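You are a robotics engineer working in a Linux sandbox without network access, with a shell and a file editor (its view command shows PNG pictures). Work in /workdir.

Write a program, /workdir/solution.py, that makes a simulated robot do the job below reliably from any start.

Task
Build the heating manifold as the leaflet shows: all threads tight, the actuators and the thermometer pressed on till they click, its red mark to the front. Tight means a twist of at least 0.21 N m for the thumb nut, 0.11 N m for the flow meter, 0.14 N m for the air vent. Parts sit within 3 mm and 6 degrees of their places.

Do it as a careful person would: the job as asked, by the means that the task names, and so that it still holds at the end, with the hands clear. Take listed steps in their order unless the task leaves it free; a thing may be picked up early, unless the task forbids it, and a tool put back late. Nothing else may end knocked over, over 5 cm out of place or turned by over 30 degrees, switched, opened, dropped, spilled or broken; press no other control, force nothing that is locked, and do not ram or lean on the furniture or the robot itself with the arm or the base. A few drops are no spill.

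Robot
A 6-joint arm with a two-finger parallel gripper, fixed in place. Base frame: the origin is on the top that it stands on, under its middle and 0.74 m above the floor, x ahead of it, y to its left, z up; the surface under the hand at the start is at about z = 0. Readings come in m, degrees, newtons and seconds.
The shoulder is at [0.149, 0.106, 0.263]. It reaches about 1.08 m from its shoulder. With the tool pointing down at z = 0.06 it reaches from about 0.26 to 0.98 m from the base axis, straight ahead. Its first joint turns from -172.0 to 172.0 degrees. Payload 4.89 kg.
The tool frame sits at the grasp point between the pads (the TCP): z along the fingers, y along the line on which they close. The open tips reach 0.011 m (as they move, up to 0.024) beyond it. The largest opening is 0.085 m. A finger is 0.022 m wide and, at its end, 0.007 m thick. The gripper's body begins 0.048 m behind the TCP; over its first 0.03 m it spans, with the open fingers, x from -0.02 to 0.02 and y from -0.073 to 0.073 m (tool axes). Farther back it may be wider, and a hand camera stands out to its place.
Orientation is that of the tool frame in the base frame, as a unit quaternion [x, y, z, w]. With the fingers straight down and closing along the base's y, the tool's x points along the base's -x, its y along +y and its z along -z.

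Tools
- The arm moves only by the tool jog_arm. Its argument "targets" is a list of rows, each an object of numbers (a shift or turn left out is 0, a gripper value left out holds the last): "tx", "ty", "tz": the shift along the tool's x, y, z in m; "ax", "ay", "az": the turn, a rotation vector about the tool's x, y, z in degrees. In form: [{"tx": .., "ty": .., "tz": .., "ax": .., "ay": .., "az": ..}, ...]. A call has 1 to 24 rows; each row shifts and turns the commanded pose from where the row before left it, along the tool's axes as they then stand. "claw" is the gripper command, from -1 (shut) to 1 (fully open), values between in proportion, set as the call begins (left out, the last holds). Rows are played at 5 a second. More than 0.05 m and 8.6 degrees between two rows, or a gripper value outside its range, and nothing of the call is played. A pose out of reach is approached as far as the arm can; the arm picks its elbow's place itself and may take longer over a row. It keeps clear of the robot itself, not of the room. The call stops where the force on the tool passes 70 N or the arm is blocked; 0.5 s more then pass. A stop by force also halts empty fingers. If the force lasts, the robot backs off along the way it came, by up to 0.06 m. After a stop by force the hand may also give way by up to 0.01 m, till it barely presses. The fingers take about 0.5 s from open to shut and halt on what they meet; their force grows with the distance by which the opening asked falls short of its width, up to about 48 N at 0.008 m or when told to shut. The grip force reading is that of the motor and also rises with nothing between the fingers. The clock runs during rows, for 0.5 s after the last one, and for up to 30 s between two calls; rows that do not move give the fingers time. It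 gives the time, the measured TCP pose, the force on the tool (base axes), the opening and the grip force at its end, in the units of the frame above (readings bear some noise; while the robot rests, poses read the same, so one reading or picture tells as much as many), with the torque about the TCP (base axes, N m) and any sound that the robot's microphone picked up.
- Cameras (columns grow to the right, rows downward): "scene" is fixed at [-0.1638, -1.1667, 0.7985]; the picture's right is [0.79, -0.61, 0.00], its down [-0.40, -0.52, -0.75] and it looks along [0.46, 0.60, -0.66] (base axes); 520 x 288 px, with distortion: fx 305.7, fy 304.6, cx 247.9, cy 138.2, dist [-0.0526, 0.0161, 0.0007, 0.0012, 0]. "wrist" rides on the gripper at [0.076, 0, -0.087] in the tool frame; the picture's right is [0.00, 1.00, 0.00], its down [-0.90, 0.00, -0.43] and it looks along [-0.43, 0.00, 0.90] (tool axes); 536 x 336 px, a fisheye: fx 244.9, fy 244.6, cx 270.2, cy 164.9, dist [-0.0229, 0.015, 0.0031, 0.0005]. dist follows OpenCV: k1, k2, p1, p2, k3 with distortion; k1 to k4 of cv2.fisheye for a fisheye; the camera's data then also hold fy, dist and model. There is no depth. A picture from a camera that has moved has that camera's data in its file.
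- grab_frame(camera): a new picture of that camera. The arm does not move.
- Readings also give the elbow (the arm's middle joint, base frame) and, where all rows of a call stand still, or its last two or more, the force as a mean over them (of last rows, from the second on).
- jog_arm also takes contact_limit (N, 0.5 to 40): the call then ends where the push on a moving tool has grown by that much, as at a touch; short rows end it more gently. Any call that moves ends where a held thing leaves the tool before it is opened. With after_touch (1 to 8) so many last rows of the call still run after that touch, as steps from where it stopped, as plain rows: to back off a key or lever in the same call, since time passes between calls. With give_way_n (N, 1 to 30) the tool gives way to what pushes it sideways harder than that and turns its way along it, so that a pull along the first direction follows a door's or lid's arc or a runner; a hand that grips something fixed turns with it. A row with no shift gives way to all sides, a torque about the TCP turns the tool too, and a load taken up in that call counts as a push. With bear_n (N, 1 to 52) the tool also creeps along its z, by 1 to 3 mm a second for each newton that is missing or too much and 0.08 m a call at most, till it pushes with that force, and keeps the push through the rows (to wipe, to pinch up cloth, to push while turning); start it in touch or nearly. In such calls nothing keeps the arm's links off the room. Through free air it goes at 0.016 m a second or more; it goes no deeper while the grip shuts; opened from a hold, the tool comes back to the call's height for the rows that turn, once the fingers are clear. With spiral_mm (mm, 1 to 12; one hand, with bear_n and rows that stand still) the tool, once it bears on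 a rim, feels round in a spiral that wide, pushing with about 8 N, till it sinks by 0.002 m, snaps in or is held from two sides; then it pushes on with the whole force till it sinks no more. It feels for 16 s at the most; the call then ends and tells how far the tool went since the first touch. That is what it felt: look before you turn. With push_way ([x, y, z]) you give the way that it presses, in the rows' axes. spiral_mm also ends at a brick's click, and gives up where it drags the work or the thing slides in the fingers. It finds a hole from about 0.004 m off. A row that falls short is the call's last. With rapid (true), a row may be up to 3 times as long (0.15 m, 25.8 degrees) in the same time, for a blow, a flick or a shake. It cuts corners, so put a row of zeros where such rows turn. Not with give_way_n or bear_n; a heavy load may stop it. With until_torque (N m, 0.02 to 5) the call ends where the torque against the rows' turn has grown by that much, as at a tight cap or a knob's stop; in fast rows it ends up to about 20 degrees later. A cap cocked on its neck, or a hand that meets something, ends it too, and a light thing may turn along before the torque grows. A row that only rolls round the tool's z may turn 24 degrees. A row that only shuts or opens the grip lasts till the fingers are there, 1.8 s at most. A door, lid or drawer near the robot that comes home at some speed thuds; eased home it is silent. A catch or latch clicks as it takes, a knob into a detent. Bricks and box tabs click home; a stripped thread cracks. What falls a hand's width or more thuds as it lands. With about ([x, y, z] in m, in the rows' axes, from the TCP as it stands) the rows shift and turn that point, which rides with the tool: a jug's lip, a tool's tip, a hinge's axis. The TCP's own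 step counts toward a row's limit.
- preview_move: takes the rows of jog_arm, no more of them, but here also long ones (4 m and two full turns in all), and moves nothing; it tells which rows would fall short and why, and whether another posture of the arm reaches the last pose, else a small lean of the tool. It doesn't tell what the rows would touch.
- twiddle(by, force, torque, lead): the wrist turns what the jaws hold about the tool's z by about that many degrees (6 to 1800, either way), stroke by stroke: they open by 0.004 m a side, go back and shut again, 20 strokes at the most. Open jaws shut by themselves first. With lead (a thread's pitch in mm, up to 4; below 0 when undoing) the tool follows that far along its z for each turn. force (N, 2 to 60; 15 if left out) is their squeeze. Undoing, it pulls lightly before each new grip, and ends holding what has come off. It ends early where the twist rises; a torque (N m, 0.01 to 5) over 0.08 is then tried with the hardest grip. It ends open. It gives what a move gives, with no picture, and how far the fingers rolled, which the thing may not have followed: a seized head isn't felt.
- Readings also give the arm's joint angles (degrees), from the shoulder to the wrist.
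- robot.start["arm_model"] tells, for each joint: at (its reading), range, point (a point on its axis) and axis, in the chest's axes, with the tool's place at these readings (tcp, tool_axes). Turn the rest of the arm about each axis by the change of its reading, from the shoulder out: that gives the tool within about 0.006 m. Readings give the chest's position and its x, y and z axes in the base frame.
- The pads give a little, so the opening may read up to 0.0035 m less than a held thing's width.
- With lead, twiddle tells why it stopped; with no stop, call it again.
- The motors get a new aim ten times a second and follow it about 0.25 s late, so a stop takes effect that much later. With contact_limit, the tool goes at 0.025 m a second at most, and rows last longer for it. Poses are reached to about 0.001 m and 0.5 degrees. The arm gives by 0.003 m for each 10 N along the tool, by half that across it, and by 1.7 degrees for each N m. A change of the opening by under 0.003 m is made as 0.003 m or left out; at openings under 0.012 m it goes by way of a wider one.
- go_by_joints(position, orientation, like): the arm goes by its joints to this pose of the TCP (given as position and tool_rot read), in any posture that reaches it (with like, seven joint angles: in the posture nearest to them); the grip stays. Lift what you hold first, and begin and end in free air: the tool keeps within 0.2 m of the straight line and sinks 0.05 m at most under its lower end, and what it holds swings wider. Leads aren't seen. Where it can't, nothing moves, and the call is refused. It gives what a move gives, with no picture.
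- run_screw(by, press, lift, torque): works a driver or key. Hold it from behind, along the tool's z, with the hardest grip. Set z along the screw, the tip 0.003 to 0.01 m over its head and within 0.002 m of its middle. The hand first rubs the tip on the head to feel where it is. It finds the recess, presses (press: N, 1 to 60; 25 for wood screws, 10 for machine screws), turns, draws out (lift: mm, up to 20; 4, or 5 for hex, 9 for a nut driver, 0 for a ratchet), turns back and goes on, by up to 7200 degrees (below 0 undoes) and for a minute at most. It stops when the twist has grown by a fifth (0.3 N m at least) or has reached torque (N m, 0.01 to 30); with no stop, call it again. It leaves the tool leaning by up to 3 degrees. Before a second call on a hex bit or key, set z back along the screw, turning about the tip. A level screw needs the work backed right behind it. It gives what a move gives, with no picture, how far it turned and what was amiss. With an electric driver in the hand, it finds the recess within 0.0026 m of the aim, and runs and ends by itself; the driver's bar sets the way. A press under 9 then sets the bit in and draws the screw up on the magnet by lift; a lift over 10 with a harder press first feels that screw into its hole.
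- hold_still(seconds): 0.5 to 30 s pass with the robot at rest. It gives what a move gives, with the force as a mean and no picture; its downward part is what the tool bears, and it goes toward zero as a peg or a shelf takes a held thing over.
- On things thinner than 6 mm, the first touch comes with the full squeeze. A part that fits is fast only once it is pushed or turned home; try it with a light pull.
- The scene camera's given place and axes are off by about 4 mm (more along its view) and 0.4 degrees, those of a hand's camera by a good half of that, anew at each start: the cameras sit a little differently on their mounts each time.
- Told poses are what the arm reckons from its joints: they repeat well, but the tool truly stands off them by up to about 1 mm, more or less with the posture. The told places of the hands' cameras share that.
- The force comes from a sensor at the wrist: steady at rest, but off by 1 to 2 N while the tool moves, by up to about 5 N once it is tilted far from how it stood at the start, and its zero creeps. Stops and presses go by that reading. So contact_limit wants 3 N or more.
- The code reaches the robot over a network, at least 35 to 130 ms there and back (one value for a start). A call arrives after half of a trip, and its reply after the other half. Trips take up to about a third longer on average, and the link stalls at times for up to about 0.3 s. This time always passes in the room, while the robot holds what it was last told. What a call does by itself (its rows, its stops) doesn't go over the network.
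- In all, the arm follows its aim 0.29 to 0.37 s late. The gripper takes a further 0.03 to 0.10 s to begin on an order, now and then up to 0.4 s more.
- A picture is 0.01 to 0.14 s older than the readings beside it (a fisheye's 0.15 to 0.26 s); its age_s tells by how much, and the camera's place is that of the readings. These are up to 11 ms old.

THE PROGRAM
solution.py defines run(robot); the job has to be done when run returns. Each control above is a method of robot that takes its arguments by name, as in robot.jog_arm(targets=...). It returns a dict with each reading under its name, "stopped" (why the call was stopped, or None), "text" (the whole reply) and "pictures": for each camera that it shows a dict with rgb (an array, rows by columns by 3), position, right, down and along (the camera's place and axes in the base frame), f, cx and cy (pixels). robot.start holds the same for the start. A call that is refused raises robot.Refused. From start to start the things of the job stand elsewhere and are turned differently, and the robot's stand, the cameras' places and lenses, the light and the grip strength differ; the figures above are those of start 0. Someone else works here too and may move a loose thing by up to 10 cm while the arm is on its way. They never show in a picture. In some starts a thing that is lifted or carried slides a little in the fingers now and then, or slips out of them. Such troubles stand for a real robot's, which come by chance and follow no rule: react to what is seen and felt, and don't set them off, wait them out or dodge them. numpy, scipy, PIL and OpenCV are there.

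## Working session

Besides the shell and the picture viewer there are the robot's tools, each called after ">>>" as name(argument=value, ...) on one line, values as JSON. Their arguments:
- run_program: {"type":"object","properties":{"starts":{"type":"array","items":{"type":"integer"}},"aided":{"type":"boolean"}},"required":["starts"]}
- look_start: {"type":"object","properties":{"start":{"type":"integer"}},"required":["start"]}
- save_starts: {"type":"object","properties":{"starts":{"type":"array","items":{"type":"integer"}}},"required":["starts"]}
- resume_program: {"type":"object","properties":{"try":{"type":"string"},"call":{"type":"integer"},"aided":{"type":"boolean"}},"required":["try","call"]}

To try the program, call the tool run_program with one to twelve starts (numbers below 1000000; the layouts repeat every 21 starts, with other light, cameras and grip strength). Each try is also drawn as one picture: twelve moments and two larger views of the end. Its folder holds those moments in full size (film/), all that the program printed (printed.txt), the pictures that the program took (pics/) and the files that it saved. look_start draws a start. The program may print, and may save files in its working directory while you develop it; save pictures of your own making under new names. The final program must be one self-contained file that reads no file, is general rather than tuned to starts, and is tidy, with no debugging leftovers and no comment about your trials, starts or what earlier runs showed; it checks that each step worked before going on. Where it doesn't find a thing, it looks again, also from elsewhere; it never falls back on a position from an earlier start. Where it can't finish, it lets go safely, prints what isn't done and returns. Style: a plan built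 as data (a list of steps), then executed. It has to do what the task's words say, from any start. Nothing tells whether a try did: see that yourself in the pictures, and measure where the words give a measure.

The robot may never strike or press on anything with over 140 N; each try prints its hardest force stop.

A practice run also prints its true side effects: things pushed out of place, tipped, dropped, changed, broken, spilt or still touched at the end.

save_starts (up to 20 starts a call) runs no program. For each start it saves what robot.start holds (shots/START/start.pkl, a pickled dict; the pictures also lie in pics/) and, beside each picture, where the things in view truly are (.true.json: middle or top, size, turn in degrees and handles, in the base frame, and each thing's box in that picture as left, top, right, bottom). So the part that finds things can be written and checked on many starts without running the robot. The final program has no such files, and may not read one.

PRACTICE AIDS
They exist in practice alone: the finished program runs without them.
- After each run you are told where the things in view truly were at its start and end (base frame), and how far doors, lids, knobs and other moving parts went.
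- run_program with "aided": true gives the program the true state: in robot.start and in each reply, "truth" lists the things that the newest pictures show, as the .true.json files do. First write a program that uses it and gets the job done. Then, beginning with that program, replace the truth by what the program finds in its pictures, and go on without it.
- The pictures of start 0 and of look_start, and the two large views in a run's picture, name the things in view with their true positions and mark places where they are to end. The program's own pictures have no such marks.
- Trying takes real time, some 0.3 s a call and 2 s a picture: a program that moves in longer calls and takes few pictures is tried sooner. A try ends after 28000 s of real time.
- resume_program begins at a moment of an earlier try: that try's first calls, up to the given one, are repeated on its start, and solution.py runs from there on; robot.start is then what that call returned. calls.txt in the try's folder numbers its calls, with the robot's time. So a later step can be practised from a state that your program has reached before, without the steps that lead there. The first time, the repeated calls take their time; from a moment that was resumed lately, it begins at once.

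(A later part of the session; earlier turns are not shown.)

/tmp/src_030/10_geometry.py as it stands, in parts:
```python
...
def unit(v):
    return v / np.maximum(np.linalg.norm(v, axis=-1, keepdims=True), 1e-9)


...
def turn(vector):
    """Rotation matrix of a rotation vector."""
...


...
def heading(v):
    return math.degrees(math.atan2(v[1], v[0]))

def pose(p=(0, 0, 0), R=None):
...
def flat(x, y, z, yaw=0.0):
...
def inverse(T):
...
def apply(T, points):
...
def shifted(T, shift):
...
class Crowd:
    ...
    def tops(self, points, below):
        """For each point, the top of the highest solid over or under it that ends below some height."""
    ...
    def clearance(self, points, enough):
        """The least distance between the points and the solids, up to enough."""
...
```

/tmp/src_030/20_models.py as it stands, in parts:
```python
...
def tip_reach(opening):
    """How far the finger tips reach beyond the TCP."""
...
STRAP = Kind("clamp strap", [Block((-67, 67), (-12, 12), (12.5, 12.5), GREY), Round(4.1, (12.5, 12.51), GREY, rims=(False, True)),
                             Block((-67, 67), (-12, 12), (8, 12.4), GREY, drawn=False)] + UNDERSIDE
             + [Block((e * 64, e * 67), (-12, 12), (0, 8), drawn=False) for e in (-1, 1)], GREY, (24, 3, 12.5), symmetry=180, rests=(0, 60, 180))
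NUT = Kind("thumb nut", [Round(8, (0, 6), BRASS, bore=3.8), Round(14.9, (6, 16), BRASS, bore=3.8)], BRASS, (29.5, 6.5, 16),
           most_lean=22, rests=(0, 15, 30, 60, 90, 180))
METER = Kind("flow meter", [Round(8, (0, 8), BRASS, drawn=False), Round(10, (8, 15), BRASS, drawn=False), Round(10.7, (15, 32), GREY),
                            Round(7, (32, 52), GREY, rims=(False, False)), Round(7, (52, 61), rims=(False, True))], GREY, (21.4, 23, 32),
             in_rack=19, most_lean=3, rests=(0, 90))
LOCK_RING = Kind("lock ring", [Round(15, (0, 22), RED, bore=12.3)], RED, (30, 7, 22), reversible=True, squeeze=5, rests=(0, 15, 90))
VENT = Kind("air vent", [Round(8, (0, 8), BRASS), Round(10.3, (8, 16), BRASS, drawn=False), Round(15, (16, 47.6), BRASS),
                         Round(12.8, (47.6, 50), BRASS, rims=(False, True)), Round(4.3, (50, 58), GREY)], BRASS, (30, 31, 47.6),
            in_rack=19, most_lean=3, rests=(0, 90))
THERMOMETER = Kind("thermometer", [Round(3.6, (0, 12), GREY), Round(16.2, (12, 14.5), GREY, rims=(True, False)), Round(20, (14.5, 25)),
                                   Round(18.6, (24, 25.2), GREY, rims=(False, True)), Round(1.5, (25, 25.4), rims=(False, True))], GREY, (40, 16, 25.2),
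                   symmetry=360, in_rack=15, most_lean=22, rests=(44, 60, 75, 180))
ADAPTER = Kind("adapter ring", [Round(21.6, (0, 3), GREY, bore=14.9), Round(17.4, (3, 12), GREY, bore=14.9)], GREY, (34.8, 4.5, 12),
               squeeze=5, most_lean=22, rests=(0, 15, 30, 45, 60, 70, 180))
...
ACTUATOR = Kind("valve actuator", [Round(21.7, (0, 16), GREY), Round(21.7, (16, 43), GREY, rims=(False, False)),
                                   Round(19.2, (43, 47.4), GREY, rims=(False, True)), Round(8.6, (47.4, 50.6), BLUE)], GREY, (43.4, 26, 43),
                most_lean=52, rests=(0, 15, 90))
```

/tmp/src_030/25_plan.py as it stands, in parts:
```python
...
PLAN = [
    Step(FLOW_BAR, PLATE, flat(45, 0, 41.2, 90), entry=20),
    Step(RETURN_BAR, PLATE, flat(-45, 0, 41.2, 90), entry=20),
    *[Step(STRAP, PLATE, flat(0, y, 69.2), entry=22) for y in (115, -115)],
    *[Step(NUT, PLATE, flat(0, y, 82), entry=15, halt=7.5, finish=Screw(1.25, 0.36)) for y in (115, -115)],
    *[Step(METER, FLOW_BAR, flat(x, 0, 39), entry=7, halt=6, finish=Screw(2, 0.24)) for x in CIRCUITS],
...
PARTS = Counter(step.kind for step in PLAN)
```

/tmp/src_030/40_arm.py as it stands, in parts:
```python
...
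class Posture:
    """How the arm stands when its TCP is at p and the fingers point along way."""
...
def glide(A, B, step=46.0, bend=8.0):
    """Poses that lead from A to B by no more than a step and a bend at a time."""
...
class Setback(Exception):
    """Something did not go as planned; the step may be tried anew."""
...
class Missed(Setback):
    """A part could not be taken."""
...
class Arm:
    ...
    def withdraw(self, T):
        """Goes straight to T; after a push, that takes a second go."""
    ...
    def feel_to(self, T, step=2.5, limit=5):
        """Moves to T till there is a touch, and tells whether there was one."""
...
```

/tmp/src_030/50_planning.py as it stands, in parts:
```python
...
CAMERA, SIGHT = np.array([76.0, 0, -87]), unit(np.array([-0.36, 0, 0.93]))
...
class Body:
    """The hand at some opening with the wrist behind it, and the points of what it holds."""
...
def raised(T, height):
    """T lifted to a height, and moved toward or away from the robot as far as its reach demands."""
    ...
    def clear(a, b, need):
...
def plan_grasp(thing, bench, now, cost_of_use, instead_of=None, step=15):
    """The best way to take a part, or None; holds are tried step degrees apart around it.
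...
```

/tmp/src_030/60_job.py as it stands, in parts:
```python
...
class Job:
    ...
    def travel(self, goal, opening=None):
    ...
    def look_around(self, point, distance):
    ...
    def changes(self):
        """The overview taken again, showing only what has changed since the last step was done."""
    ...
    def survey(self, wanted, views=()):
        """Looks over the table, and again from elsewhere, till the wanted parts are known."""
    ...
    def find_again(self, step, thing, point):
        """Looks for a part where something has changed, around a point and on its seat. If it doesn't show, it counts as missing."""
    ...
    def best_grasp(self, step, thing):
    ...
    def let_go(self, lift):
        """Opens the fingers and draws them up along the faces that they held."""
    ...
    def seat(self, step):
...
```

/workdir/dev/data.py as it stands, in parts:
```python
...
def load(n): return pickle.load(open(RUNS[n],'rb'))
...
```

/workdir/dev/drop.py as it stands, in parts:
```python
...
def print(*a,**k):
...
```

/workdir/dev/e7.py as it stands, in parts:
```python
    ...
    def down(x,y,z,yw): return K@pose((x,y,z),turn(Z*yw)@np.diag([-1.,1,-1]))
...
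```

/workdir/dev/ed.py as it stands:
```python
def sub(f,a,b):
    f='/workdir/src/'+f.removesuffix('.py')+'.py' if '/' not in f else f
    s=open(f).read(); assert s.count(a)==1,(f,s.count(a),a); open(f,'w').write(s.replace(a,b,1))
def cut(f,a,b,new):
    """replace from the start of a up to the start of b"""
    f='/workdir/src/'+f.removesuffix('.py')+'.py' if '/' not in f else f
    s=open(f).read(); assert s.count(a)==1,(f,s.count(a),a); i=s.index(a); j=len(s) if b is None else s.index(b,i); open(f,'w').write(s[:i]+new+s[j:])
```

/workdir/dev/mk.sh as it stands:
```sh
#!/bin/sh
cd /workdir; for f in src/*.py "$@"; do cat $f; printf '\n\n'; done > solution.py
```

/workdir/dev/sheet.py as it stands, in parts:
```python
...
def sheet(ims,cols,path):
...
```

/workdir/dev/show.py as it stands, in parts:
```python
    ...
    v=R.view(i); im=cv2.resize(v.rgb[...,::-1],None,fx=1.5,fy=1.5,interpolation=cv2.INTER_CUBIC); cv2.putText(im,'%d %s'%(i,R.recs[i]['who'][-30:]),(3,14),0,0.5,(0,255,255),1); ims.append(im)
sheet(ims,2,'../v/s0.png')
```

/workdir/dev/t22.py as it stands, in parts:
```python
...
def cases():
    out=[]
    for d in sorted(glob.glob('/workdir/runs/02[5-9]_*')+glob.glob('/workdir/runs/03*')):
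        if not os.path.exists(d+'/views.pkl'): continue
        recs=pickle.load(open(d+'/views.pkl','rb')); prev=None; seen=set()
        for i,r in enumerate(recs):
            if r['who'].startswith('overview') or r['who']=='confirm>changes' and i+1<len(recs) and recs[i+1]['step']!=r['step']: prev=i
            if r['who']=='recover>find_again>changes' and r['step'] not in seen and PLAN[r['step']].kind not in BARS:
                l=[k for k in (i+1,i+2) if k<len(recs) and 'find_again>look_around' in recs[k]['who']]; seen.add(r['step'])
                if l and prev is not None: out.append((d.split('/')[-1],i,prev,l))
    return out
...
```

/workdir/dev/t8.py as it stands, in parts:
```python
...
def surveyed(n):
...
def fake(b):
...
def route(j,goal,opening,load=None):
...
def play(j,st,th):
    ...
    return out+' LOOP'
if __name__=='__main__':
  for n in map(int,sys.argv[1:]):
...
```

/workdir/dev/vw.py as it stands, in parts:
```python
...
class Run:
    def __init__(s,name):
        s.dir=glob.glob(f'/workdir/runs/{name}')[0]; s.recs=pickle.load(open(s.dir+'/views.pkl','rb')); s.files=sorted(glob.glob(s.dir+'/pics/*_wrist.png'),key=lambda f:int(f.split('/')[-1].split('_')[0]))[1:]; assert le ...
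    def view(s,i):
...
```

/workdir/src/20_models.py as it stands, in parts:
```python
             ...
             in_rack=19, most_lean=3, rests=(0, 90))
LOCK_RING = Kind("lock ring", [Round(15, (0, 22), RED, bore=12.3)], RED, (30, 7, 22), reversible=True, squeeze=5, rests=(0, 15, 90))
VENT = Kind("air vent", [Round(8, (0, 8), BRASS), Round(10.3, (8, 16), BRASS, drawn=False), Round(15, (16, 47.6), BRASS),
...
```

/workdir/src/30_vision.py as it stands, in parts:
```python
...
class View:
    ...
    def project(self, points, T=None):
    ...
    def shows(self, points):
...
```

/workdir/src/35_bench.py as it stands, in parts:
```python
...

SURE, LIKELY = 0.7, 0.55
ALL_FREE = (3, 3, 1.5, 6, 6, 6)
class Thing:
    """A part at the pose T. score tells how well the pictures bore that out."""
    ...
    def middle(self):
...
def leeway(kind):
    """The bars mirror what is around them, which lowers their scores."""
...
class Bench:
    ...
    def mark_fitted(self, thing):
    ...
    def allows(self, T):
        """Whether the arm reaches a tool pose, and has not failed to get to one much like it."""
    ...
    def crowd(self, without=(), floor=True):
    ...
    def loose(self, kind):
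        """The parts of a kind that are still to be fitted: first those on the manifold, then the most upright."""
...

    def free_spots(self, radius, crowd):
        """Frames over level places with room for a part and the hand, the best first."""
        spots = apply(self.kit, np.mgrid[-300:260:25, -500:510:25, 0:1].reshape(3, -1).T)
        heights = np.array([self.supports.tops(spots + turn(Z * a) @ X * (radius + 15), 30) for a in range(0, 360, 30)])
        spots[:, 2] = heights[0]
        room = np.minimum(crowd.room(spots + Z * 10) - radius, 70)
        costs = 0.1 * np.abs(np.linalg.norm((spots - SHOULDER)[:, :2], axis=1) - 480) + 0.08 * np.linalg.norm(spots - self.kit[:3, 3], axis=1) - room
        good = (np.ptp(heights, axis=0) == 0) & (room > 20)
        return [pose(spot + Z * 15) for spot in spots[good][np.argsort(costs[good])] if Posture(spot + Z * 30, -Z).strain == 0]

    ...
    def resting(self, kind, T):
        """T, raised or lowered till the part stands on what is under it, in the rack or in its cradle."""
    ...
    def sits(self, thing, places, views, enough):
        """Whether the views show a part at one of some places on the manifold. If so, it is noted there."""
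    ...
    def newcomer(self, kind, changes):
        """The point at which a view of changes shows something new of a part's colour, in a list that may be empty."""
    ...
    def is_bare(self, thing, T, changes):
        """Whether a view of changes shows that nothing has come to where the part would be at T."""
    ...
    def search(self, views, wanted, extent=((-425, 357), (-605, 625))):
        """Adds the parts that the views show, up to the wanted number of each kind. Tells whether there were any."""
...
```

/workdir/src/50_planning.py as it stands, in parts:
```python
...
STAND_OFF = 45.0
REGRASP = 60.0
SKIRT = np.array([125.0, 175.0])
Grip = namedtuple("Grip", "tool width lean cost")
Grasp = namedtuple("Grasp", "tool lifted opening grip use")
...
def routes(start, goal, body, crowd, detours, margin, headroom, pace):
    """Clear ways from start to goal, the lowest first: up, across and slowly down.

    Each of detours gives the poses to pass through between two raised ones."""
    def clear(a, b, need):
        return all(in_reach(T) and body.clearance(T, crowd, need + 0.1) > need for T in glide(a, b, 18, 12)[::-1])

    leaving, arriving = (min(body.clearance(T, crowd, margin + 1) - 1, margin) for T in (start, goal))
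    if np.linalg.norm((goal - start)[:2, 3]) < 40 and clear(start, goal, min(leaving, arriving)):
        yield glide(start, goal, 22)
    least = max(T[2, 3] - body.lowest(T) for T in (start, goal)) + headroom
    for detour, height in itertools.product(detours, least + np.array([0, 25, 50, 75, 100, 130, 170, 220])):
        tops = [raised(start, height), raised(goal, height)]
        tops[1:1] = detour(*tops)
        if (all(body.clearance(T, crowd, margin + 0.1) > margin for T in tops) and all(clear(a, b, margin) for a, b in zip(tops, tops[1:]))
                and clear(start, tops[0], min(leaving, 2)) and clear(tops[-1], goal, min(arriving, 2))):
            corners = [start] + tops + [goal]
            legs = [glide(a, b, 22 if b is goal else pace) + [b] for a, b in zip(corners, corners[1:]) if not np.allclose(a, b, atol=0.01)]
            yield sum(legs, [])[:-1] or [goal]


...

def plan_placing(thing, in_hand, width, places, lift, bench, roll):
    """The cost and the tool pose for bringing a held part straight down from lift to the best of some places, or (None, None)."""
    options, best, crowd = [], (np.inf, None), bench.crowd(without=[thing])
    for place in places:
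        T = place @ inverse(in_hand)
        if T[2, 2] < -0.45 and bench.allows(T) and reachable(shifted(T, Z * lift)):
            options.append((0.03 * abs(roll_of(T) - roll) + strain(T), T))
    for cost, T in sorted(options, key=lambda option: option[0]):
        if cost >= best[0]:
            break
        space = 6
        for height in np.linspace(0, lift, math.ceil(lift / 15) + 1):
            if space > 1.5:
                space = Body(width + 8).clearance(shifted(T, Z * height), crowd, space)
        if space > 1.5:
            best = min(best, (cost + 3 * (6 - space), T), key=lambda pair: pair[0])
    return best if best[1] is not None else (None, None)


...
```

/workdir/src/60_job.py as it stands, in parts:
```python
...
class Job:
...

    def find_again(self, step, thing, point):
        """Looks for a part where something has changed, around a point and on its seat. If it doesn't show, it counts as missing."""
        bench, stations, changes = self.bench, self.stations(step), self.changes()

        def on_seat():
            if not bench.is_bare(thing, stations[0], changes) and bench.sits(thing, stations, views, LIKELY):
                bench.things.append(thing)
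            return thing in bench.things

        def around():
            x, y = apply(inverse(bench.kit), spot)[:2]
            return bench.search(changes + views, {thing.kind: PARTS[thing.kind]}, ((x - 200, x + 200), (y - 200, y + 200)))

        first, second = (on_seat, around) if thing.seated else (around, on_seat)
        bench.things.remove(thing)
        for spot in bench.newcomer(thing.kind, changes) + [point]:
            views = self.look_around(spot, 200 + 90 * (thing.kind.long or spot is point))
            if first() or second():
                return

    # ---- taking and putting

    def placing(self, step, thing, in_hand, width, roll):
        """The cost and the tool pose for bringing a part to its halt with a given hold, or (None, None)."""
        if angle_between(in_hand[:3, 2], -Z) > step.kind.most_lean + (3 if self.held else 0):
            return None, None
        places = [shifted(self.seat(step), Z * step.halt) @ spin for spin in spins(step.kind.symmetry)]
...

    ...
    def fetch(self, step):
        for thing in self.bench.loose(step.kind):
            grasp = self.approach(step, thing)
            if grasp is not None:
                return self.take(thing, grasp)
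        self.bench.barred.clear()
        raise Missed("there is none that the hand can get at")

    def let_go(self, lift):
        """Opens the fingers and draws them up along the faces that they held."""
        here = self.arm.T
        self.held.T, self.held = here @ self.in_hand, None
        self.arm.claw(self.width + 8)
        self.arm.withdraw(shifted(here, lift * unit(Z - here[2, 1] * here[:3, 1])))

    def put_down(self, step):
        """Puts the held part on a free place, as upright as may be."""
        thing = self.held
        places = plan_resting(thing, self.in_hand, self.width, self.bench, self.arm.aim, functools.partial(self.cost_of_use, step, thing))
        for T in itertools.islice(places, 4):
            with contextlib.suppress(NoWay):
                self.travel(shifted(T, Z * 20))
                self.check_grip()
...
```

```bash
cd /workdir/runs; grep -H "confirm" 02*/log.txt 030*/log.txt | grep -E "tilt 0/([1-9][0-9]|[4-9])" | cut -c1-110; echo; grep -H -E "^  hold" 02[5-9]*/log.txt 030*/log.txt | awk '{split($NF,a,"/"); d=a[1]-a[2]; if (d<0) d=-d; if (d>60 && d<400) print}' | cut -c1-130 | head -20; cd ../dev; ./st.sh 029_start63 5 120 30;  ./st.sh 030_start80 5 120 24 | tail -16; ./st.sh 030_start78 4 120 24 | tail -16
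```

```text
020_start15/log.txt:  confirm 0.72 true-est [-153.0, 148.5, -87.8] tilt 0/92 
023_start1/log.txt:  confirm 0.67 true-est [-0.3, 0.7, 0.9] tilt 0/180 
023_start15/log.txt:  confirm 0.71 true-est [0.3, 0.8, 0.7] tilt 0/180 
025_start30/log.txt:  confirm 0.67 true-est [0.3, -0.8, 1.0] tilt 0/180 
025_start38/log.txt:  confirm 0.64 true-est [0.6, 0.7, 0.8] tilt 0/180 
025_start39/log.txt:  confirm 0.70 true-est [-0.6, -0.9, 0.9] tilt 0/180 
026_start47/log.txt:  confirm 0.66 true-est [-52.1, -24.1, -64.7] tilt 0/29 
026_start51/log.txt:  confirm 0.62 true-est [0.7, 0.1, 9.7] tilt 0/180 
028_start56/log.txt:  confirm 0.70 true-est [96.1, -0.1, -87.6] tilt 0/92 
029_start60/log.txt:  confirm 0.76 true-est [-0.0, -1.0, 0.9] tilt 0/180 
030_start74/log.txt:  confirm 0.68 true-est [-47.2, -189.7, -87.8] tilt 0/92 
030_start76/log.txt:  confirm 0.63 true-est [1.3, -0.6, 9.6] tilt 0/180 
030_start76/log.txt:  confirm 0.68 true-est [-1.0, 0.0, 0.8] tilt 0/180 
030_start77/log.txt:  confirm 0.61 true-est [95.1, -0.5, -87.6] tilt 0/92 
030_start77/log.txt:  confirm 0.73 true-est [-0.1, -0.5, 0.9] tilt 0/180 
030_start79/log.txt:  confirm 0.57 true-est [-1.1, 31.5, -1.6] tilt 0/10 
030_start79/log.txt:  confirm 0.72 true-est [0.9, 0.0, 0.7] tilt 0/180 
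030_start80/log.txt:  confirm 0.67 true-est [41.0, -153.1, -83.6] tilt 0/92 

025_start30/log.txt:  hold [-13.7, 0.4, 31.9] lean 51.1 true-est [-0.7, 0.2, -0.1] tilt 1/179
025_start38/log.txt:  hold [-12.9, -0.0, 32.2] lean 50.9 true-est [-0.2, -0.1, -0.8] tilt 1/178
025_start39/log.txt:  hold [-14.1, 0.1, 32.2] lean 50.6 true-est [-0.8, -1.2, -0.7] tilt 1/179
026_start51/log.txt:  hold [-0.2, 0.2, 29.9] lean 0.2 true-est [2.4, 2.0, 4.6] tilt 0/180
026_start51/log.txt:  hold [-0.5, 0.5, 30.3] lean 0.1 true-est [2.2, 1.6, 5.2] tilt 0/180
026_start51/log.txt:  hold [-1.5, 0.7, 31.1] lean 0.2 true-est [1.3, 1.0, 5.8] tilt 0/180
028_start56/log.txt:  hold [-0.8, 0.1, 48.3] lean 0.6 true-est [96.8, 0.8, -111.8] tilt 0/92
029_start60/log.txt:  hold [14.9, -0.5, 32.0] lean 59.9 true-est [-0.9, -0.9, -0.4] tilt 0/178
030_start74/log.txt:  hold [-0.3, 0.2, 46.9] lean 0.8 true-est [-46.7, -190.5, -111.8] tilt 1/92
030_start76/log.txt:  hold [-16.5, 0.1, 28.2] lean 20.2 true-est [0.9, -0.0, 5.2] tilt 0/177
030_start76/log.txt:  hold [-16.5, 0.1, 28.4] lean 20.2 true-est [0.9, -0.1, 5.4] tilt 0/179
030_start76/log.txt:  hold [-0.8, -0.1, 32.4] lean 0.7 true-est [0.7, 1.2, 0.8] tilt 1/180
030_start77/log.txt:  hold [-1.3, 0.4, 48.2] lean 1.1 true-est [94.7, -1.1, -111.5] tilt 1/92
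030_start77/log.txt:  hold [-0.1, -0.4, 38.4] lean 6.1 true-est [-0.7, -0.2, 0.6] tilt 1/176
030_start78/log.txt:  hold [-0.7, 0.4, 48.1] lean 0.5 true-est [-15.5, -193.4, -112.7] tilt 0/92
030_start79/log.txt:  hold [-16.4, 0.1, 30.2] lean 59.0 true-est [0.8, 0.4, -0.1] tilt 1/179
030_start80/log.txt:  hold [-0.8, -0.2, 48.2] lean 0.8 true-est [40.6, -153.4, -106.9] tilt 1/92
STEP 5 thumb nut cpu 38
 v34 r 0.83 [182,-384,11] true-est [0,1.1,-1.3] tilt 13/18
 v35 r 0.81 [182,-383,11] true-est [0.8,0,-0.7] tilt 16/18
 v36 r 0.83 [183,-384,11] true-est [-0.3,1.2,-0.9] tilt 12/18
 #169 t420 take>claw [180.4,-373.1,38.1] r156 l27 F [-1,0,3] w27.7/31 
 took lean 20 cost 26.0 in hand [-5.1,0,36.8]
 hold [-5.1,0.8,42.3] lean 20.2 true-est [1.3,0.1,4.3] tilt 0/21
 host True [0.13,0.4,0] -0.09 no truth
 hold [-5.3,0.7,42] lean 20.4 true-est [1.4,0.2,4.2] tilt 0/21
 host True [0.13,0.32,0] -0.03 no truth
!! it slipped out of the fingers
 #182 t440 recover>claw [8.9,-118.4,142.8] r-56 l20 F [0,0,-1] w35.3/0 
 newcomer [[41,-114,82]]
 v41 search 3 missing [] thumb 0.67 [-40,-122,90] t0
 v42 r 0.66 [-42,-122,91] true-est [2.7,-0.5,-1.1] tilt 33/180
 v43 r 0.63 [-41,-122,91] true-est [2,-0.8,-1.3] tilt 26/180
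 v44 r 0.68 [-39,-123,90] true-est [0.2,1,0.4] tilt 180/180
 v45 r 0.64 [-40,-124,90] true-est [0.4,1.1,0.4] tilt 180/180
 #211 t484 take>claw [-54.3,-125.7,104] r-128 l60 F [-2,0,3] w27.7/31 
 took lean 120 cost 126.0 in hand [-2,0,16.1]
 #217 t499 put_down>let_go>claw [3.8,269.7,33.4] r-124 l60 F [1,-1,0] w37.5/0 
 v46 r 0.66 [1,261,20] true-est [-0.1,1.1,0.1] tilt 0/0
 #227 t512 take>claw [1.2,260,42.5] r-127 l1 F [0,0,1] w29.1/40 
 took lean 0 cost 0 in hand [-0.5,0,30.5]
 hold [-0.6,0.1,30.6] lean 0.2 true-est [0.7,0.8,0.2] tilt 0/1
 host True [0.01,0.67,0] -0.09 no truth
 #238 t582 screw>twiddle [0.3,-114.5,116.5] r116 l1 F [0,-1,0] w43.7/0 fingers rolled: 900.0 ; strokes: 6
 #239 t644 screw>twiddle [0.5,-114.7,114.1] r116 l0 F [0,-1,0] w41.7/0 fingers rolled: 900.0 ; strokes: 6
 #240 t680 screw>twiddle [0.4,-114.6,113] r88 l1 F [0,-1,0] w41.7/0 fingers rolled: 359.0 ; strokes: 4 ; stopped: the tw
 #241 t681 screw>claw [0.4,-114.6,113] r88 l1 F [0,-1,0] w38.4/0 
 #272 t572 take>claw [117.9,-336.2,44.8] r141 l10 F [-1,0,1] w43.7/0 
!! the fingers missed it
 v62 r 0.74 [114,-340,21] true-est [-1.7,0.3,0.8] tilt 22/173
 v63 r 0.73 [113,-339,22] true-est [-0.4,-0.5,0.4] tilt 167/173
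 v64 r 0.73 [113,-339,23] true-est [-0.6,-0.5,-0.4] tilt 168/173
 #291 t598 take>claw [102.6,-332.9,39.4] r-44 l48 F [-1,1,-1] w29.5/34 
 took lean 120 cost 120 in hand [-2.4,0,16.3]
 #297 t615 put_down>let_go>claw [8.7,266.7,33.3] r-93 l60 F [0,1,1] w37.7/0 
 v65 r 0.69 [5,263,20] true-est [0.1,0,0.1] tilt 0/0
 #308 t630 take>claw [4.9,262.7,42.2] r-96 l0 F [0,0,1] w28.3/26 
 took lean 0 cost 0 in hand [-0.5,0,30.2]
 hold [-0.6,-0.2,30.2] lean 0.4 true-est [0.4,0.4,-0.4] tilt 0/0
 host True [-0.37,0.54,0] -0.03 no truth
 #316 t698 screw>twiddle [0,-114.4,116.4] r116 l0 F [-1,0,1] w41.5/0 fingers rolled: 900.0 ; strokes: 6
 #317 t760 screw>twiddle [-0.1,-114.3,113.4] r116 l0 F [-1,1,0] w41.5/0 fingers rolled: 900.0 ; strokes: 6
 #318 t796 screw>twiddle [-0.1,-114.6,112.3] r89 l0 F [-1,1,1] w41.5/0 fingers rolled: 348.0 ; strokes: 4 ; stopped: the
DROPPED thumb nut 26 38 [124,176,132]
 #395 t727 insert>travel>claw [123.9,176.1,132.3] r2 l3 F [0,0,0] w20.4/0 
!! dropped
 #397 t730 recover>claw [123.9,176.1,132.3] r2 l3 F [0,0,0] w35.2/0 
 newcomer [[132,90,12]]
 v73 search 3 missing [] thumb 0.76 [111,-255,20] t0 | thumb 0.70 [128,89,20] t0
 v74 r 0.80 [112,-255,20] true-est [0.1,-0.8,0.1] tilt 0/0
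 #418 t760 take>claw [111.3,-254.3,42.9] r-14 l0 F [0,1,2] w27.6/50 
 took lean 0 cost 0 in hand [-0.4,0,30.9]
 hold [0,0.3,31.6] lean 0.2 true-est [0.1,0.2,0.4] tilt 0/0
 host True [-0.22,-0.11,0] 0.11 no truth
 #429 t831 screw>twiddle [-0.2,114.9,116.9] r120 l1 F [0,0,1] w41.6/0  ; fingers rolled: 900.0 ; strokes: 6
 #430 t894 screw>twiddle [-0.9,115.2,113.9] r120 l1 F [0,0,0] w41.6/0  ; fingers rolled: 900.0 ; strokes: 6
 #431 t931 screw>twiddle [-1.6,115.1,112.4] r101 l1 F [0,1,0] w41.6/0  ; fingers rolled: 344.0 ; strokes: 4 ; stopped: t
 #432 t932 screw>claw [-1.6,115.1,112.4] r101 l1 F [0,1,0] w38.4/0 
 confirm 0.81 true-est [-0.3,-0.2,0.1] tilt 0/0 
```

```bash
cd /workdir/dev; cat > e.py <<'E'
from vw import *
ims=[]; C=[]
for d in sorted(glob.glob('/workdir/runs/02[5-9]_*')+glob.glob('/workdir/runs/030_*')):
    if not os.path.exists(d+'/views.pkl'): continue
    recs=pickle.load(open(d+'/views.pkl','rb'))
    for i,r in enumerate(recs):
        if r['step'] not in (9,10,11): continue
        for t in r['truth']:
            c=np.array(t['centre'])*1000; eye=apply(r['tool'],CAMERA)
            if t['name']=='lock ring' and np.linalg.norm(c-eye)<185: C.append((t['tilt'],np.linalg.norm(c-eye),d.split('/')[-1],i,c,r['in_hand'] is not None))
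for lo,hi,held in ((80,100,0),(0,5,0),(175,180,0),(0,5,1),(175,180,1)):
    seen=set()
    for t,dist,name,i,c,h in sorted([c for c in C if lo<=c[0]<=hi and c[5]==held],key=lambda c:c[1]):
        if name in seen or len(seen)>=6: continue
        v=Run(name).view(i); u,w=np.round(v.project(c)).astype(int)
        if not(45<u<490 and 45<w<290) or not held and not v.shows(c[None])[0]: continue
        seen.add(name); im=cv2.resize(v.rgb[w-38:w+38,u-38:u+38,::-1],None,fx=3.4,fy=3.4,interpolation=cv2.INTER_CUBIC); cv2.putText(im,'%s t%d'%(name[-7:],t),(3,14),0,0.5,(0,255,255),1); ims.append(im)
    while len(ims)%6: ims.append(np.zeros((10,10,3),np.uint8))
sheet(ims,6,'../v/s0.png')
E
python e.py
```

```text
(no output)
```

View /workdir/v/s0.png

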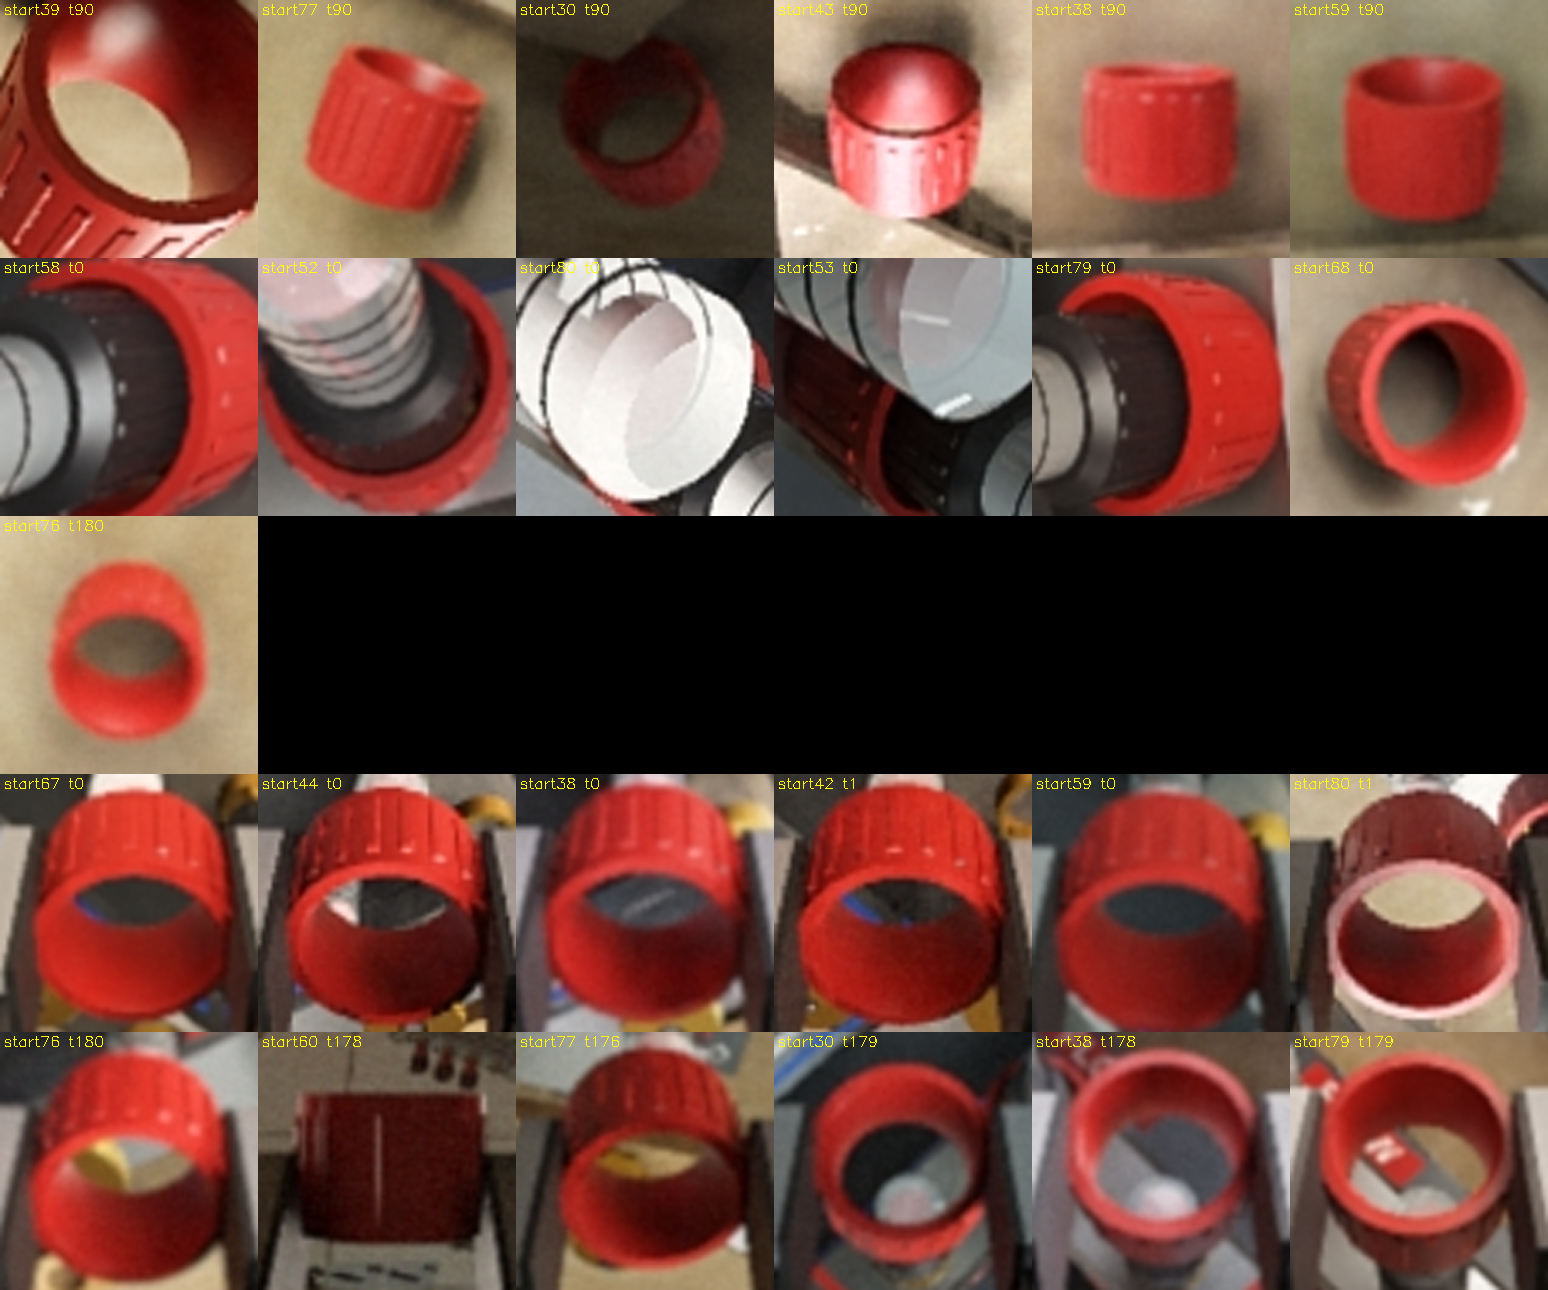

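```bash
cd /workdir/dev; python - <<'E'
from ed import *
cut('60_job',"    def find_again(self","    # ---- taking and putting",'''    def find_again(self, step, thing, point):
        """Looks for a part on its seat, where something has changed, around a point and at last all over the table."""
        bench, stations, views = self.bench, self.stations(step), self.changes()
        wanted, spots = {thing.kind: PARTS[thing.kind]}, bench.newcomer(thing.kind, views) + [point]
        bare, expected = bench.is_bare(thing, stations[0], views), thing.seated
        known, close = [other for other in bench.things if other is not thing], []
        for count, spot in enumerate(spots, 1):
            bench.things = list(known)
            close += self.look_around(spot, 200 + 90 * (thing.kind.long or spot is point))
            visited = apply(inverse(bench.kit), spots[:count])[:, :2]
            extent = np.c_[visited.min(0) - 200, visited.max(0) + 200]
            seated = not bare and bench.sits(thing, stations, close, LIKELY)
            if seated and (expected or thing.score > SURE) or not bench.search(views + close, wanted, extent) and seated:
                return bench.things.append(thing)
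            if any(other.score > FAIRLY_SURE - leeway(thing.kind) for other in bench.things[len(known):]):
                return
        self.survey(wanted, views + close)

''')
sub('35_bench',"SURE, LIKELY = 0.7, 0.55","SURE, FAIRLY_SURE, LIKELY = 0.7, 0.61, 0.55")
sub('50_planning','''        yield glide(start, goal, 22)
    least =''','''        yield glide(start, goal, 22)
    beside = [start] + [shifted(start, by * turn(Z * a) @ X) for by in (8, 16, 28) for a in range(0, 360, 45)]
    foot = next((T for T in beside if clear(T, raised(T, T[2, 3] + 60), min(leaving, 2)) and clear(start, T, min(leaving, 2))), start)
    least =''')
sub('50_planning',"tops = [raised(start, height), raised(goal, height)]","tops = [raised(foot, height), raised(goal, height)]")
sub('50_planning',"and clear(start, tops[0], min(leaving, 2))","and clear(foot, tops[0], min(leaving, 2))")
sub('50_planning',"corners = [start] + tops + [goal]","corners = [start, foot] + tops + [goal]")
sub('50_planning',"the lowest first: up, across and slowly down.","the lowest first: out from under any overhang, up, across and slowly down.")
sub('50_planning',"def plan_placing(",'''def plan_push(thing, bench):
    """The poses between which the shut fingers push a part to where it has more room, or None."""
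    points, around, others = apply(thing.T, thing.kind.skin), bench.crowd(without=[thing]), bench.crowd(without=[thing], floor=False)

    def room(shift):
        return min(others.room(thing.middle + shift + Z * np.c_[10:110:30]).min() - thing.kind.hold[0] / 2, 25)

    pushes, least = [], around.clearance(points + 2 * Z, 0) - 1.5
    for bearing in heading(bench.kit[:3, 0]) + np.arange(0, 360, 15):
        shifts = np.c_[12:200:12] * (turn(Z * bearing) @ X)
        shifts = itertools.takewhile(lambda shift: around.clearance(points + shift + 2 * Z, 0) > least and bench.is_handy(thing.middle + shift), shifts)
        pushes += sorted((room(shift) - 0.05 * np.linalg.norm(shift), bearing, np.linalg.norm(shift)) for shift in shifts)[-1:]
    for _, bearing, length in sorted((push for push in pushes if push[0] > room(0) + 3), reverse=True):
        lane = flat(*thing.middle[:2], 0, bearing)
        x, y, _ = apply(inverse(lane), points).T
        rear = x[np.abs(y) < 11].min()
        ground = bench.supports.tops(apply(lane, np.mgrid[rear - 30:rear + length:5, -12:13:6, 0:1].reshape(3, -1).T), points[:, 2].min() + 6).max()
        for lean, side, spin in itertools.product((0, 15, 30), (X, -X, -Y), range(0, 360, 90)):
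            tips = pose((rear - 17, 0, ground + 2.5 + 0.2 * lean), turn(side * lean) @ turn(Z * spin) @ turn(X * 180))
            start = lane @ tips @ pose(-Z * tip_reach(0))
            path = [shifted(start, Z * up) for up in (40, 20, 0)] + [shifted(start, lane[:3, 0] * by) for by in np.linspace(6, length + 6, 12)]
            if all(bench.allows(T) and Body(0).clearance(T, around, 2) > 1.5 for T in path):
                return start, path[-1]
    return None


def plan_placing(''')
sub('35_bench',"    def free_spots(self",'''    def is_handy(self, point):
        """Whether a point lies well within the table and the arm's reach."""
        return np.all(np.abs(apply(inverse(self.kit), point)[:2] - (-25, 0)) <= (276, 501)) and Posture(point * (1, 1, 0) + Z * 40, -Z).strain == 0

    def free_spots(self''')
sub('35_bench',"if Posture(spot + Z * 30, -Z).strain == 0]","if self.is_handy(spot)]")
sub('60_job','''        self.bench.barred.clear()
        raise Missed("there is none that the hand can get at")
''','''        self.bench.barred.clear()
        if any(self.push_free(thing) for thing in self.bench.loose(step.kind) if not thing.seated):
            raise Setback("it had to be pushed into the open")
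        raise Missed("there is none that the hand can get at")

    def push_free(self, thing):
        """Gently pushes a part out of a place too tight for the fingers. False if there is no way to."""
        arm, push = self.arm, plan_push(thing, self.bench)
        if push:
            start, end = push
            self.travel(shifted(start, Z * 40), 0)
            if not arm.feel_to(start):
                arm.feel_to(end, step=5, limit=8)
                thing.T = shifted(thing.T, (arm.T - start)[:3, 3] * (0.9, 0.9, 0))
            arm.withdraw(shifted(arm.T, Z * 40 - 3 * unit((end - start)[:3, 3])))
        return bool(push)
''')
E
./mk.sh; cat > t24.py <<'E'
from t8 import *
from vw import Run
for name,i,k in (('030_start78',107,8),('030_start73',None,2),('028_start55',None,2)):
    R=Run(name); i=i or max(n for n,r in enumerate(R.recs) if r['step'] in(2,3) and r['who'].startswith('fetch')); k=R.recs[i]['step']; b=R.bench(i); j=fake(b); j.setbacks=Counter(); st=PLAN[k]
    th=min(b.loose(st.kind),key=lambda t:np.linalg.norm(t.middle-b.kit[:3,3])); K=inverse(b.kit); t0=time.time()
    print(name,np.round(apply(K,th.middle)),'t%.0f'%th.tilt,'grasp',j.best_grasp(st,th) is not None,'%.1f s'%(time.time()-t0)); t0=time.time()
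    p=plan_push(th,b); print('  push',p and [np.round(apply(K,T[:3,3])) for T in p],p and np.round((K@p[0])[:3,2],2),'%.1f s'%(time.time()-t0))
    if p: th.T=shifted(th.T,(p[1]-p[0])[:3,3]*0.9); print('  ',route(j,shifted(p[0],Z*40),0),play(j,st,th))
E
python t24.py
```

```text
030_start78 [  28. -168.   22.] t93 grasp False 6.4 s
  push None None 0.4 s
030_start73 [  1. 173.  18.] t0 grasp False 3.0 s
  push [array([ 85., 180.,  41.]), array([-53., 180.,  41.])] [ 0.   -0.26 -0.97] 1.2 s
    
028_start55 [ -1. 174.  18.] t0 grasp False 3.1 s
  push [array([ 83., 181.,  41.]), array([-43., 181.,  41.])] [ 0.   -0.26 -0.97] 1.3 s
    
```

```bash
cd /workdir/dev; cat > e.py <<'E'
from t8 import *
from vw import Run
R=Run('030_start78'); b=R.bench(107); K=inverse(b.kit); thing=min(b.loose(METER),key=lambda t:np.linalg.norm(t.middle-b.kit[:3,3])); bench=b
print(np.round(K@thing.T,2),np.round(K@b.plate.T,2)); print([(t.kind.name,np.round(apply(K,t.middle))) for t in b.things if np.linalg.norm(t.middle-thing.middle)<130])
points, around, others = apply(thing.T, thing.kind.skin), bench.crowd(without=[thing]), bench.crowd(without=[thing], floor=False)
for s in (1,-1): print([(by,round(around.clearance(points+s*by*b.kit[:3,0]+2*Z,5),1),round(others.room(thing.middle + s*by*b.kit[:3,0] + Z * np.c_[10:110:30]).min())) for by in range(0,200,12)])
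for x in (-22,78):
  for y in (-168,-165):
    for lean, side, spin in itertools.product((0, 15, 30), (X, -X), range(0, 360, 90)):
        T=b.kit@pose((x,y,14.5+0.2*lean),turn(side * lean) @ turn(Z * spin) @ turn(X * 180))@pose(-Z*tip_reach(0)); c=Body(0).clearance(T,around,5)
        if c>-1: print(x,y,lean,side[0],spin,round(c,1),b.allows(T))
E
python e.py | sed 's/np.float64//g'
```

```text
[[-4.0000e-02 -9.0000e-02  1.0000e+00 -2.8100e+00]
 [-1.0000e-02  1.0000e+00  9.0000e-02 -1.7111e+02]
 [-1.0000e+00 -1.0000e-02 -4.0000e-02  2.3750e+01]
 [ 0.0000e+00  0.0000e+00  0.0000e+00  1.0000e+00]] [[ 1.   -0.    0.   -1.14]
 [ 0.    1.    0.    0.41]
 [ 0.    0.    1.    0.  ]
 [ 0.    0.    0.    1.  ]]
[('thermometer', array([ 120., -194.,   28.])), ('lock ring', array([  -2., -259.,   23.])), ('air vent', array([  60., -194.,   48.])), ('clamp strap', array([   0., -107.,   95.])), ('flow meter', array([  28., -168.,   22.]))]
[(0, (1.1), 14), (12, (1.1), 14), (24, (1.1), 12), (36, (1.1), 11), (48, (1.1), 14), (60, (1.1), 14), (72, (1.1), 13), (84, (-0.8), 7), (96, (-1.4), 6), (108, (-1.6), 11), (120, (-1.5), 14), (132, (-4.6), 17), (144, (-15.0), 19), (156, (-25.4), 9), (168, (-35.6), -2), (180, (-41.2), -12), (192, (-41.2), -22)]
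[(0, (1.1), 14), (12, (1.1), 14), (24, (1.1), 14), (36, (1.1), 14), (48, (1.1), 14), (60, (1.1), 14), (72, (1.1), 14), (84, (1.1), 14), (96, (1.1), 14), (108, (1.1), 14), (120, (1.1), 14), (132, (1.1), 14), (144, (1.1), 14), (156, (1.1), 14), (168, (1.7), 14), (180, (-0.8), 14), (192, (-9.8), 19)]
-22 -168 0 1.0 90 2.5 True
-22 -168 0 1.0 270 2.5 False
-22 -168 0 -1.0 90 2.5 True
-22 -168 0 -1.0 270 2.5 False
-22 -168 15 1.0 90 0.4 True
-22 -168 15 1.0 270 0.4 False
-22 -168 30 1.0 90 -0.8 True
-22 -168 30 1.0 270 -0.8 False
-22 -165 0 1.0 90 1.7 True
-22 -165 0 1.0 270 1.7 False
-22 -165 0 -1.0 90 1.7 True
-22 -165 0 -1.0 270 1.7 False
-22 -165 15 1.0 0 1.1 True
-22 -165 15 1.0 90 2.6 True
-22 -165 15 1.0 180 1.1 True
-22 -165 15 1.0 270 2.6 False
-22 -165 30 1.0 0 -0.3 True
-22 -165 30 1.0 90 0.3 True
-22 -165 30 1.0 180 -0.3 True
-22 -165 30 1.0 270 0.3 False
```

```bash
cd /workdir/dev; cat > e.py <<'E'
from t8 import *
from vw import Run
R=Run('030_start78'); b=R.bench(107); K=inverse(b.kit); th=min(b.loose(METER),key=lambda t:np.linalg.norm(t.middle-b.kit[:3,3])); j=fake(b); j.setbacks=Counter(); st=PLAN[8]
b.things=[t for t in b.things if t.kind is not STRAP or t.fitted]
for x in range(-160,180,20):
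    th.T=b.kit@pose((x-30,-168,23),turn(Y*90)); t0=time.time(); g=plan_grasp(th,b,j.arm.aim,functools.partial(j.cost_of_use,st,th)); print(x,g and (g.grip.lean,round(g.grip.width),round(g.use)),'%.1f'%(time.time()-t0),end=' | ')
E
python e.py | sed 's/np.float64//g'
```

```text
-160 (90, 21, 150) 0.8 | -140 (90, 61, 150) 0.6 | -120 (90, 61, 150) 0.7 | -100 (90, 61, 150) 0.7 | -80 (90, 61, 150) 0.8 | -60 (90, 61, 150) 1.1 | -40 (90, 61, 150) 1.1 | -20 (90, 61, 150) 1.1 | 0 None 1.0 | 20 None 1.1 | 40 None 1.1 | 60 (90, 61, 150) 1.1 | 80 None 0.9 | 100 None 0.7 | 120 None 0.7 | 140 None 0.6 | 160 (90, 21, 150) 0.5 | 
```

```bash
cd /workdir/dev; python - <<'E'
from ed import *
cut('50_planning',"def plan_push(","def plan_placing(",'''def pushes_along(thing, bench, bearing):
    """The ways to push a part in one direction with the shut fingers, as pairs of a tool pose to start from and a shift."""
    around, points, lane = bench.crowd(without=[thing]), apply(thing.T, thing.kind.skin), flat(*thing.middle[:2], 0, bearing)
    least = around.clearance(points + 2 * Z, 0) - 1.5
    shifts = list(itertools.takewhile(lambda shift: around.clearance(points + shift + 2 * Z, 0) > least and bench.is_handy(thing.middle + shift),
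                                      np.c_[15:200:15] * lane[:3, 0]))
    x, y, _ = apply(inverse(lane), points).T
    rear, pushes = x[np.abs(y) < 11].min(), []
    ground = bench.supports.tops(apply(lane, np.mgrid[rear - 30:rear:5, -12:13:6, 0:1].reshape(3, -1).T), points[:, 2].min() + 6).max()

    def clear(T):
        return bench.allows(T) and Body(0).clearance(T, around, 2) > 1.5

    for lean, side, spin in itertools.product((0, 15, 30), (X, -X, -Y), range(0, 360, 90)):
        start = lane @ pose((rear - 17, 0, ground + 2.5 + 0.2 * lean), turn(side * lean) @ turn(Z * spin) @ turn(X * 180)) @ pose(-Z * tip_reach(0))
        if len(pushes) < len(shifts) and all(clear(shifted(start, Z * up)) for up in (0, 20, 40)):
            ahead = itertools.takewhile(lambda shift: clear(shifted(start, shift + PUSH_GAP * lane[:3, 0])), shifts)
            pushes += [(start, shift) for shift in ahead][len(pushes):]
    return pushes


def plan_push(thing, bench, now, cost_of_use):
    """A push that takes a part to where the fingers can get at it, or None."""
    others = bench.crowd(without=[thing], floor=False)

    def cost(push):
        room = others.room(thing.middle + push[1] + Z * np.c_[10:110:30]).min() - thing.kind.hold[0] / 2
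        return 0.05 * np.linalg.norm(push[1]) - min(room, 25)

    pushes = sum((pushes_along(thing, bench, heading(bench.kit[:3, 0]) + by) for by in range(0, 360, 15)), [])
    for start, shift in sorted(pushes, key=cost)[:16]:
        if plan_grasp(Thing(thing.kind, shifted(thing.T, shift)), bench, now, cost_of_use, thing):
            return start, shift
    return None


''')
sub('50_planning',"REGRASP = 60.0\n","REGRASP = 60.0\nPUSH_GAP = 7.0\n")
cut('60_job',"        if any(self.push_free(","    def let_go(",'''        for thing in self.bench.loose(step.kind):
            push = plan_push(thing, self.bench, self.arm.aim, functools.partial(self.cost_of_use, step, thing))
            if push and not thing.seated:
                self.push(thing, *push)
                raise Setback("it had to be pushed out of a tight place")
        raise Missed("there is none that the hand can get at")

    def push(self, thing, start, shift):
        """Gently pushes a part along with the shut fingers."""
        arm, gap = self.arm, PUSH_GAP * unit(shift)
        self.travel(shifted(start, Z * 40), 0)
        if not arm.feel_to(start):
            arm.feel_to(shifted(start, gap + shift), step=5, limit=8)
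            thing.T = shifted(thing.T, unit(shift) * max(0, ((arm.T - start)[:3, 3] - gap) @ unit(shift)))
        arm.withdraw(shifted(arm.T, Z * 40 - gap / 2))

''')
sub('/workdir/dev/t24.py',"p=plan_push(th,b); print('  push',p and [np.round(apply(K,T[:3,3])) for T in p]","p=plan_push(th,b,j.arm.aim,functools.partial(j.cost_of_use,st,th)); print('  push',p and [np.round(apply(K,p[0][:3,3])),np.round(K[:3,:3]@p[1])]")
sub('/workdir/dev/t24.py',"(p[1]-p[0])[:3,3]*0.9","p[1]")
sub('/workdir/dev/t24.py',"    th=min(","    if k==8: b.things=[t for t in b.things if t.kind is not STRAP or t.fitted]\n    th=min(")
E
./mk.sh; python t24.py; cat > t25.py <<'E'
# random resting places near the manifold: grasp? push?
from t8 import *
import multiprocessing as mp
def one(seed):
    rng=np.random.default_rng(seed); b=surveyed(int(rng.choice([0,1,4,9]))); j=fake(b); k=int(rng.integers(2,20)); st=PLAN[k]
    for s in PLAN[:k]: th=b.loose(s.kind)[0]; th.T=j.seat(s); b.mark_fitted(th)
    th=b.loose(st.kind)[0]; kind=th.kind; o=b.crowd(without=[th],floor=False)
    for _ in range(3000):
        tilt=rng.choice({STRAP:[0,180],NUT:[0,180,180,90],METER:[90],LOCK_RING:[0,90],VENT:[90],THERMOMETER:[180,44],ADAPTER:[0,180],ACTUATOR:[0,90,180]}[kind])
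        R=turn(Z*rng.uniform(0,360))@turn(Y*tilt); x,y=rng.uniform(-135,135),rng.uniform(-185,190)
        if abs(x)<63 and abs(y)<140: continue
        T=b.resting(kind,b.kit@pose(np.array([x,y,15])-R@kind.middle,R)); P=apply(T,kind.skin)
        if P[:,2].min()<16.5 and o.clearance(P+Z,1)>0: break
    th.T=T; s='%s %s t%d'%(kind.name,np.round(apply(inverse(b.kit),th.middle)),tilt); out=play(j,st,copy.copy(th)) if 0 else None
    if j.best_grasp(st,th): 
        o=play(j,st,th); return ('route' if 'NOROUTE' in o or 'NO' in o.replace('NOSKIRT','') else 'grasp'),s+o
    p=plan_push(th,b,j.arm.aim,functools.partial(j.cost_of_use,st,th)); return ('push' if p else 'stuck'),s+(' %s'%np.round(b.kit[:3,:3].T@p[1]) if p else '')
if __name__=='__main__':
    with mp.Pool(2) as p: out=p.map(one,range(int(sys.argv[1]),int(sys.argv[2])),1)
    print(Counter(o[0] for o in out))
    for o in out:
        if o[0]!='grasp': print(*o)
E
time python t25.py 0 150
```

```text
030_start78 [  28. -168.   22.] t93 grasp False 5.3 s
  push None None 5.1 s
030_start73 [  1. 173.  18.] t0 grasp False 3.3 s
  push [array([ 85., 180.,  41.]), array([-135.,   -0.,    0.])] [ 0.   -0.26 -0.97] 1.5 s
    
028_start55 [ -1. 174.  18.] t0 grasp False 3.2 s
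  push [array([ 83., 181.,  41.]), array([-120.,    0.,    0.])] [ 0.   -0.26 -0.97] 1.5 s
    
Counter({'grasp': 141, 'stuck': 4, 'route': 3, 'push': 2})
stuck flow meter [-73.  66.  26.] t90
push air vent [92. 87. 31.] t90 [23. 87.  0.]
stuck adapter ring [-73.  -0.  22.] t180
route clamp strap [132.  45.  18.] t180 t180 l180 c186/240 NOREST
route thermometer [ 124. -136.   25.] t180 t180 l180 c186/240 NOREST
stuck air vent [-81.   1.  31.] t90
push clamp strap [-92. 119.  22.] t0 [ 0. 45.  0.]
stuck adapter ring [67. 61. 22.] t180
route clamp strap [124. 104.  22.] t180 t180 l180 c192/240 NOREST
real	7m13.499s
user	14m12.478s
sys	0m0.193s
```

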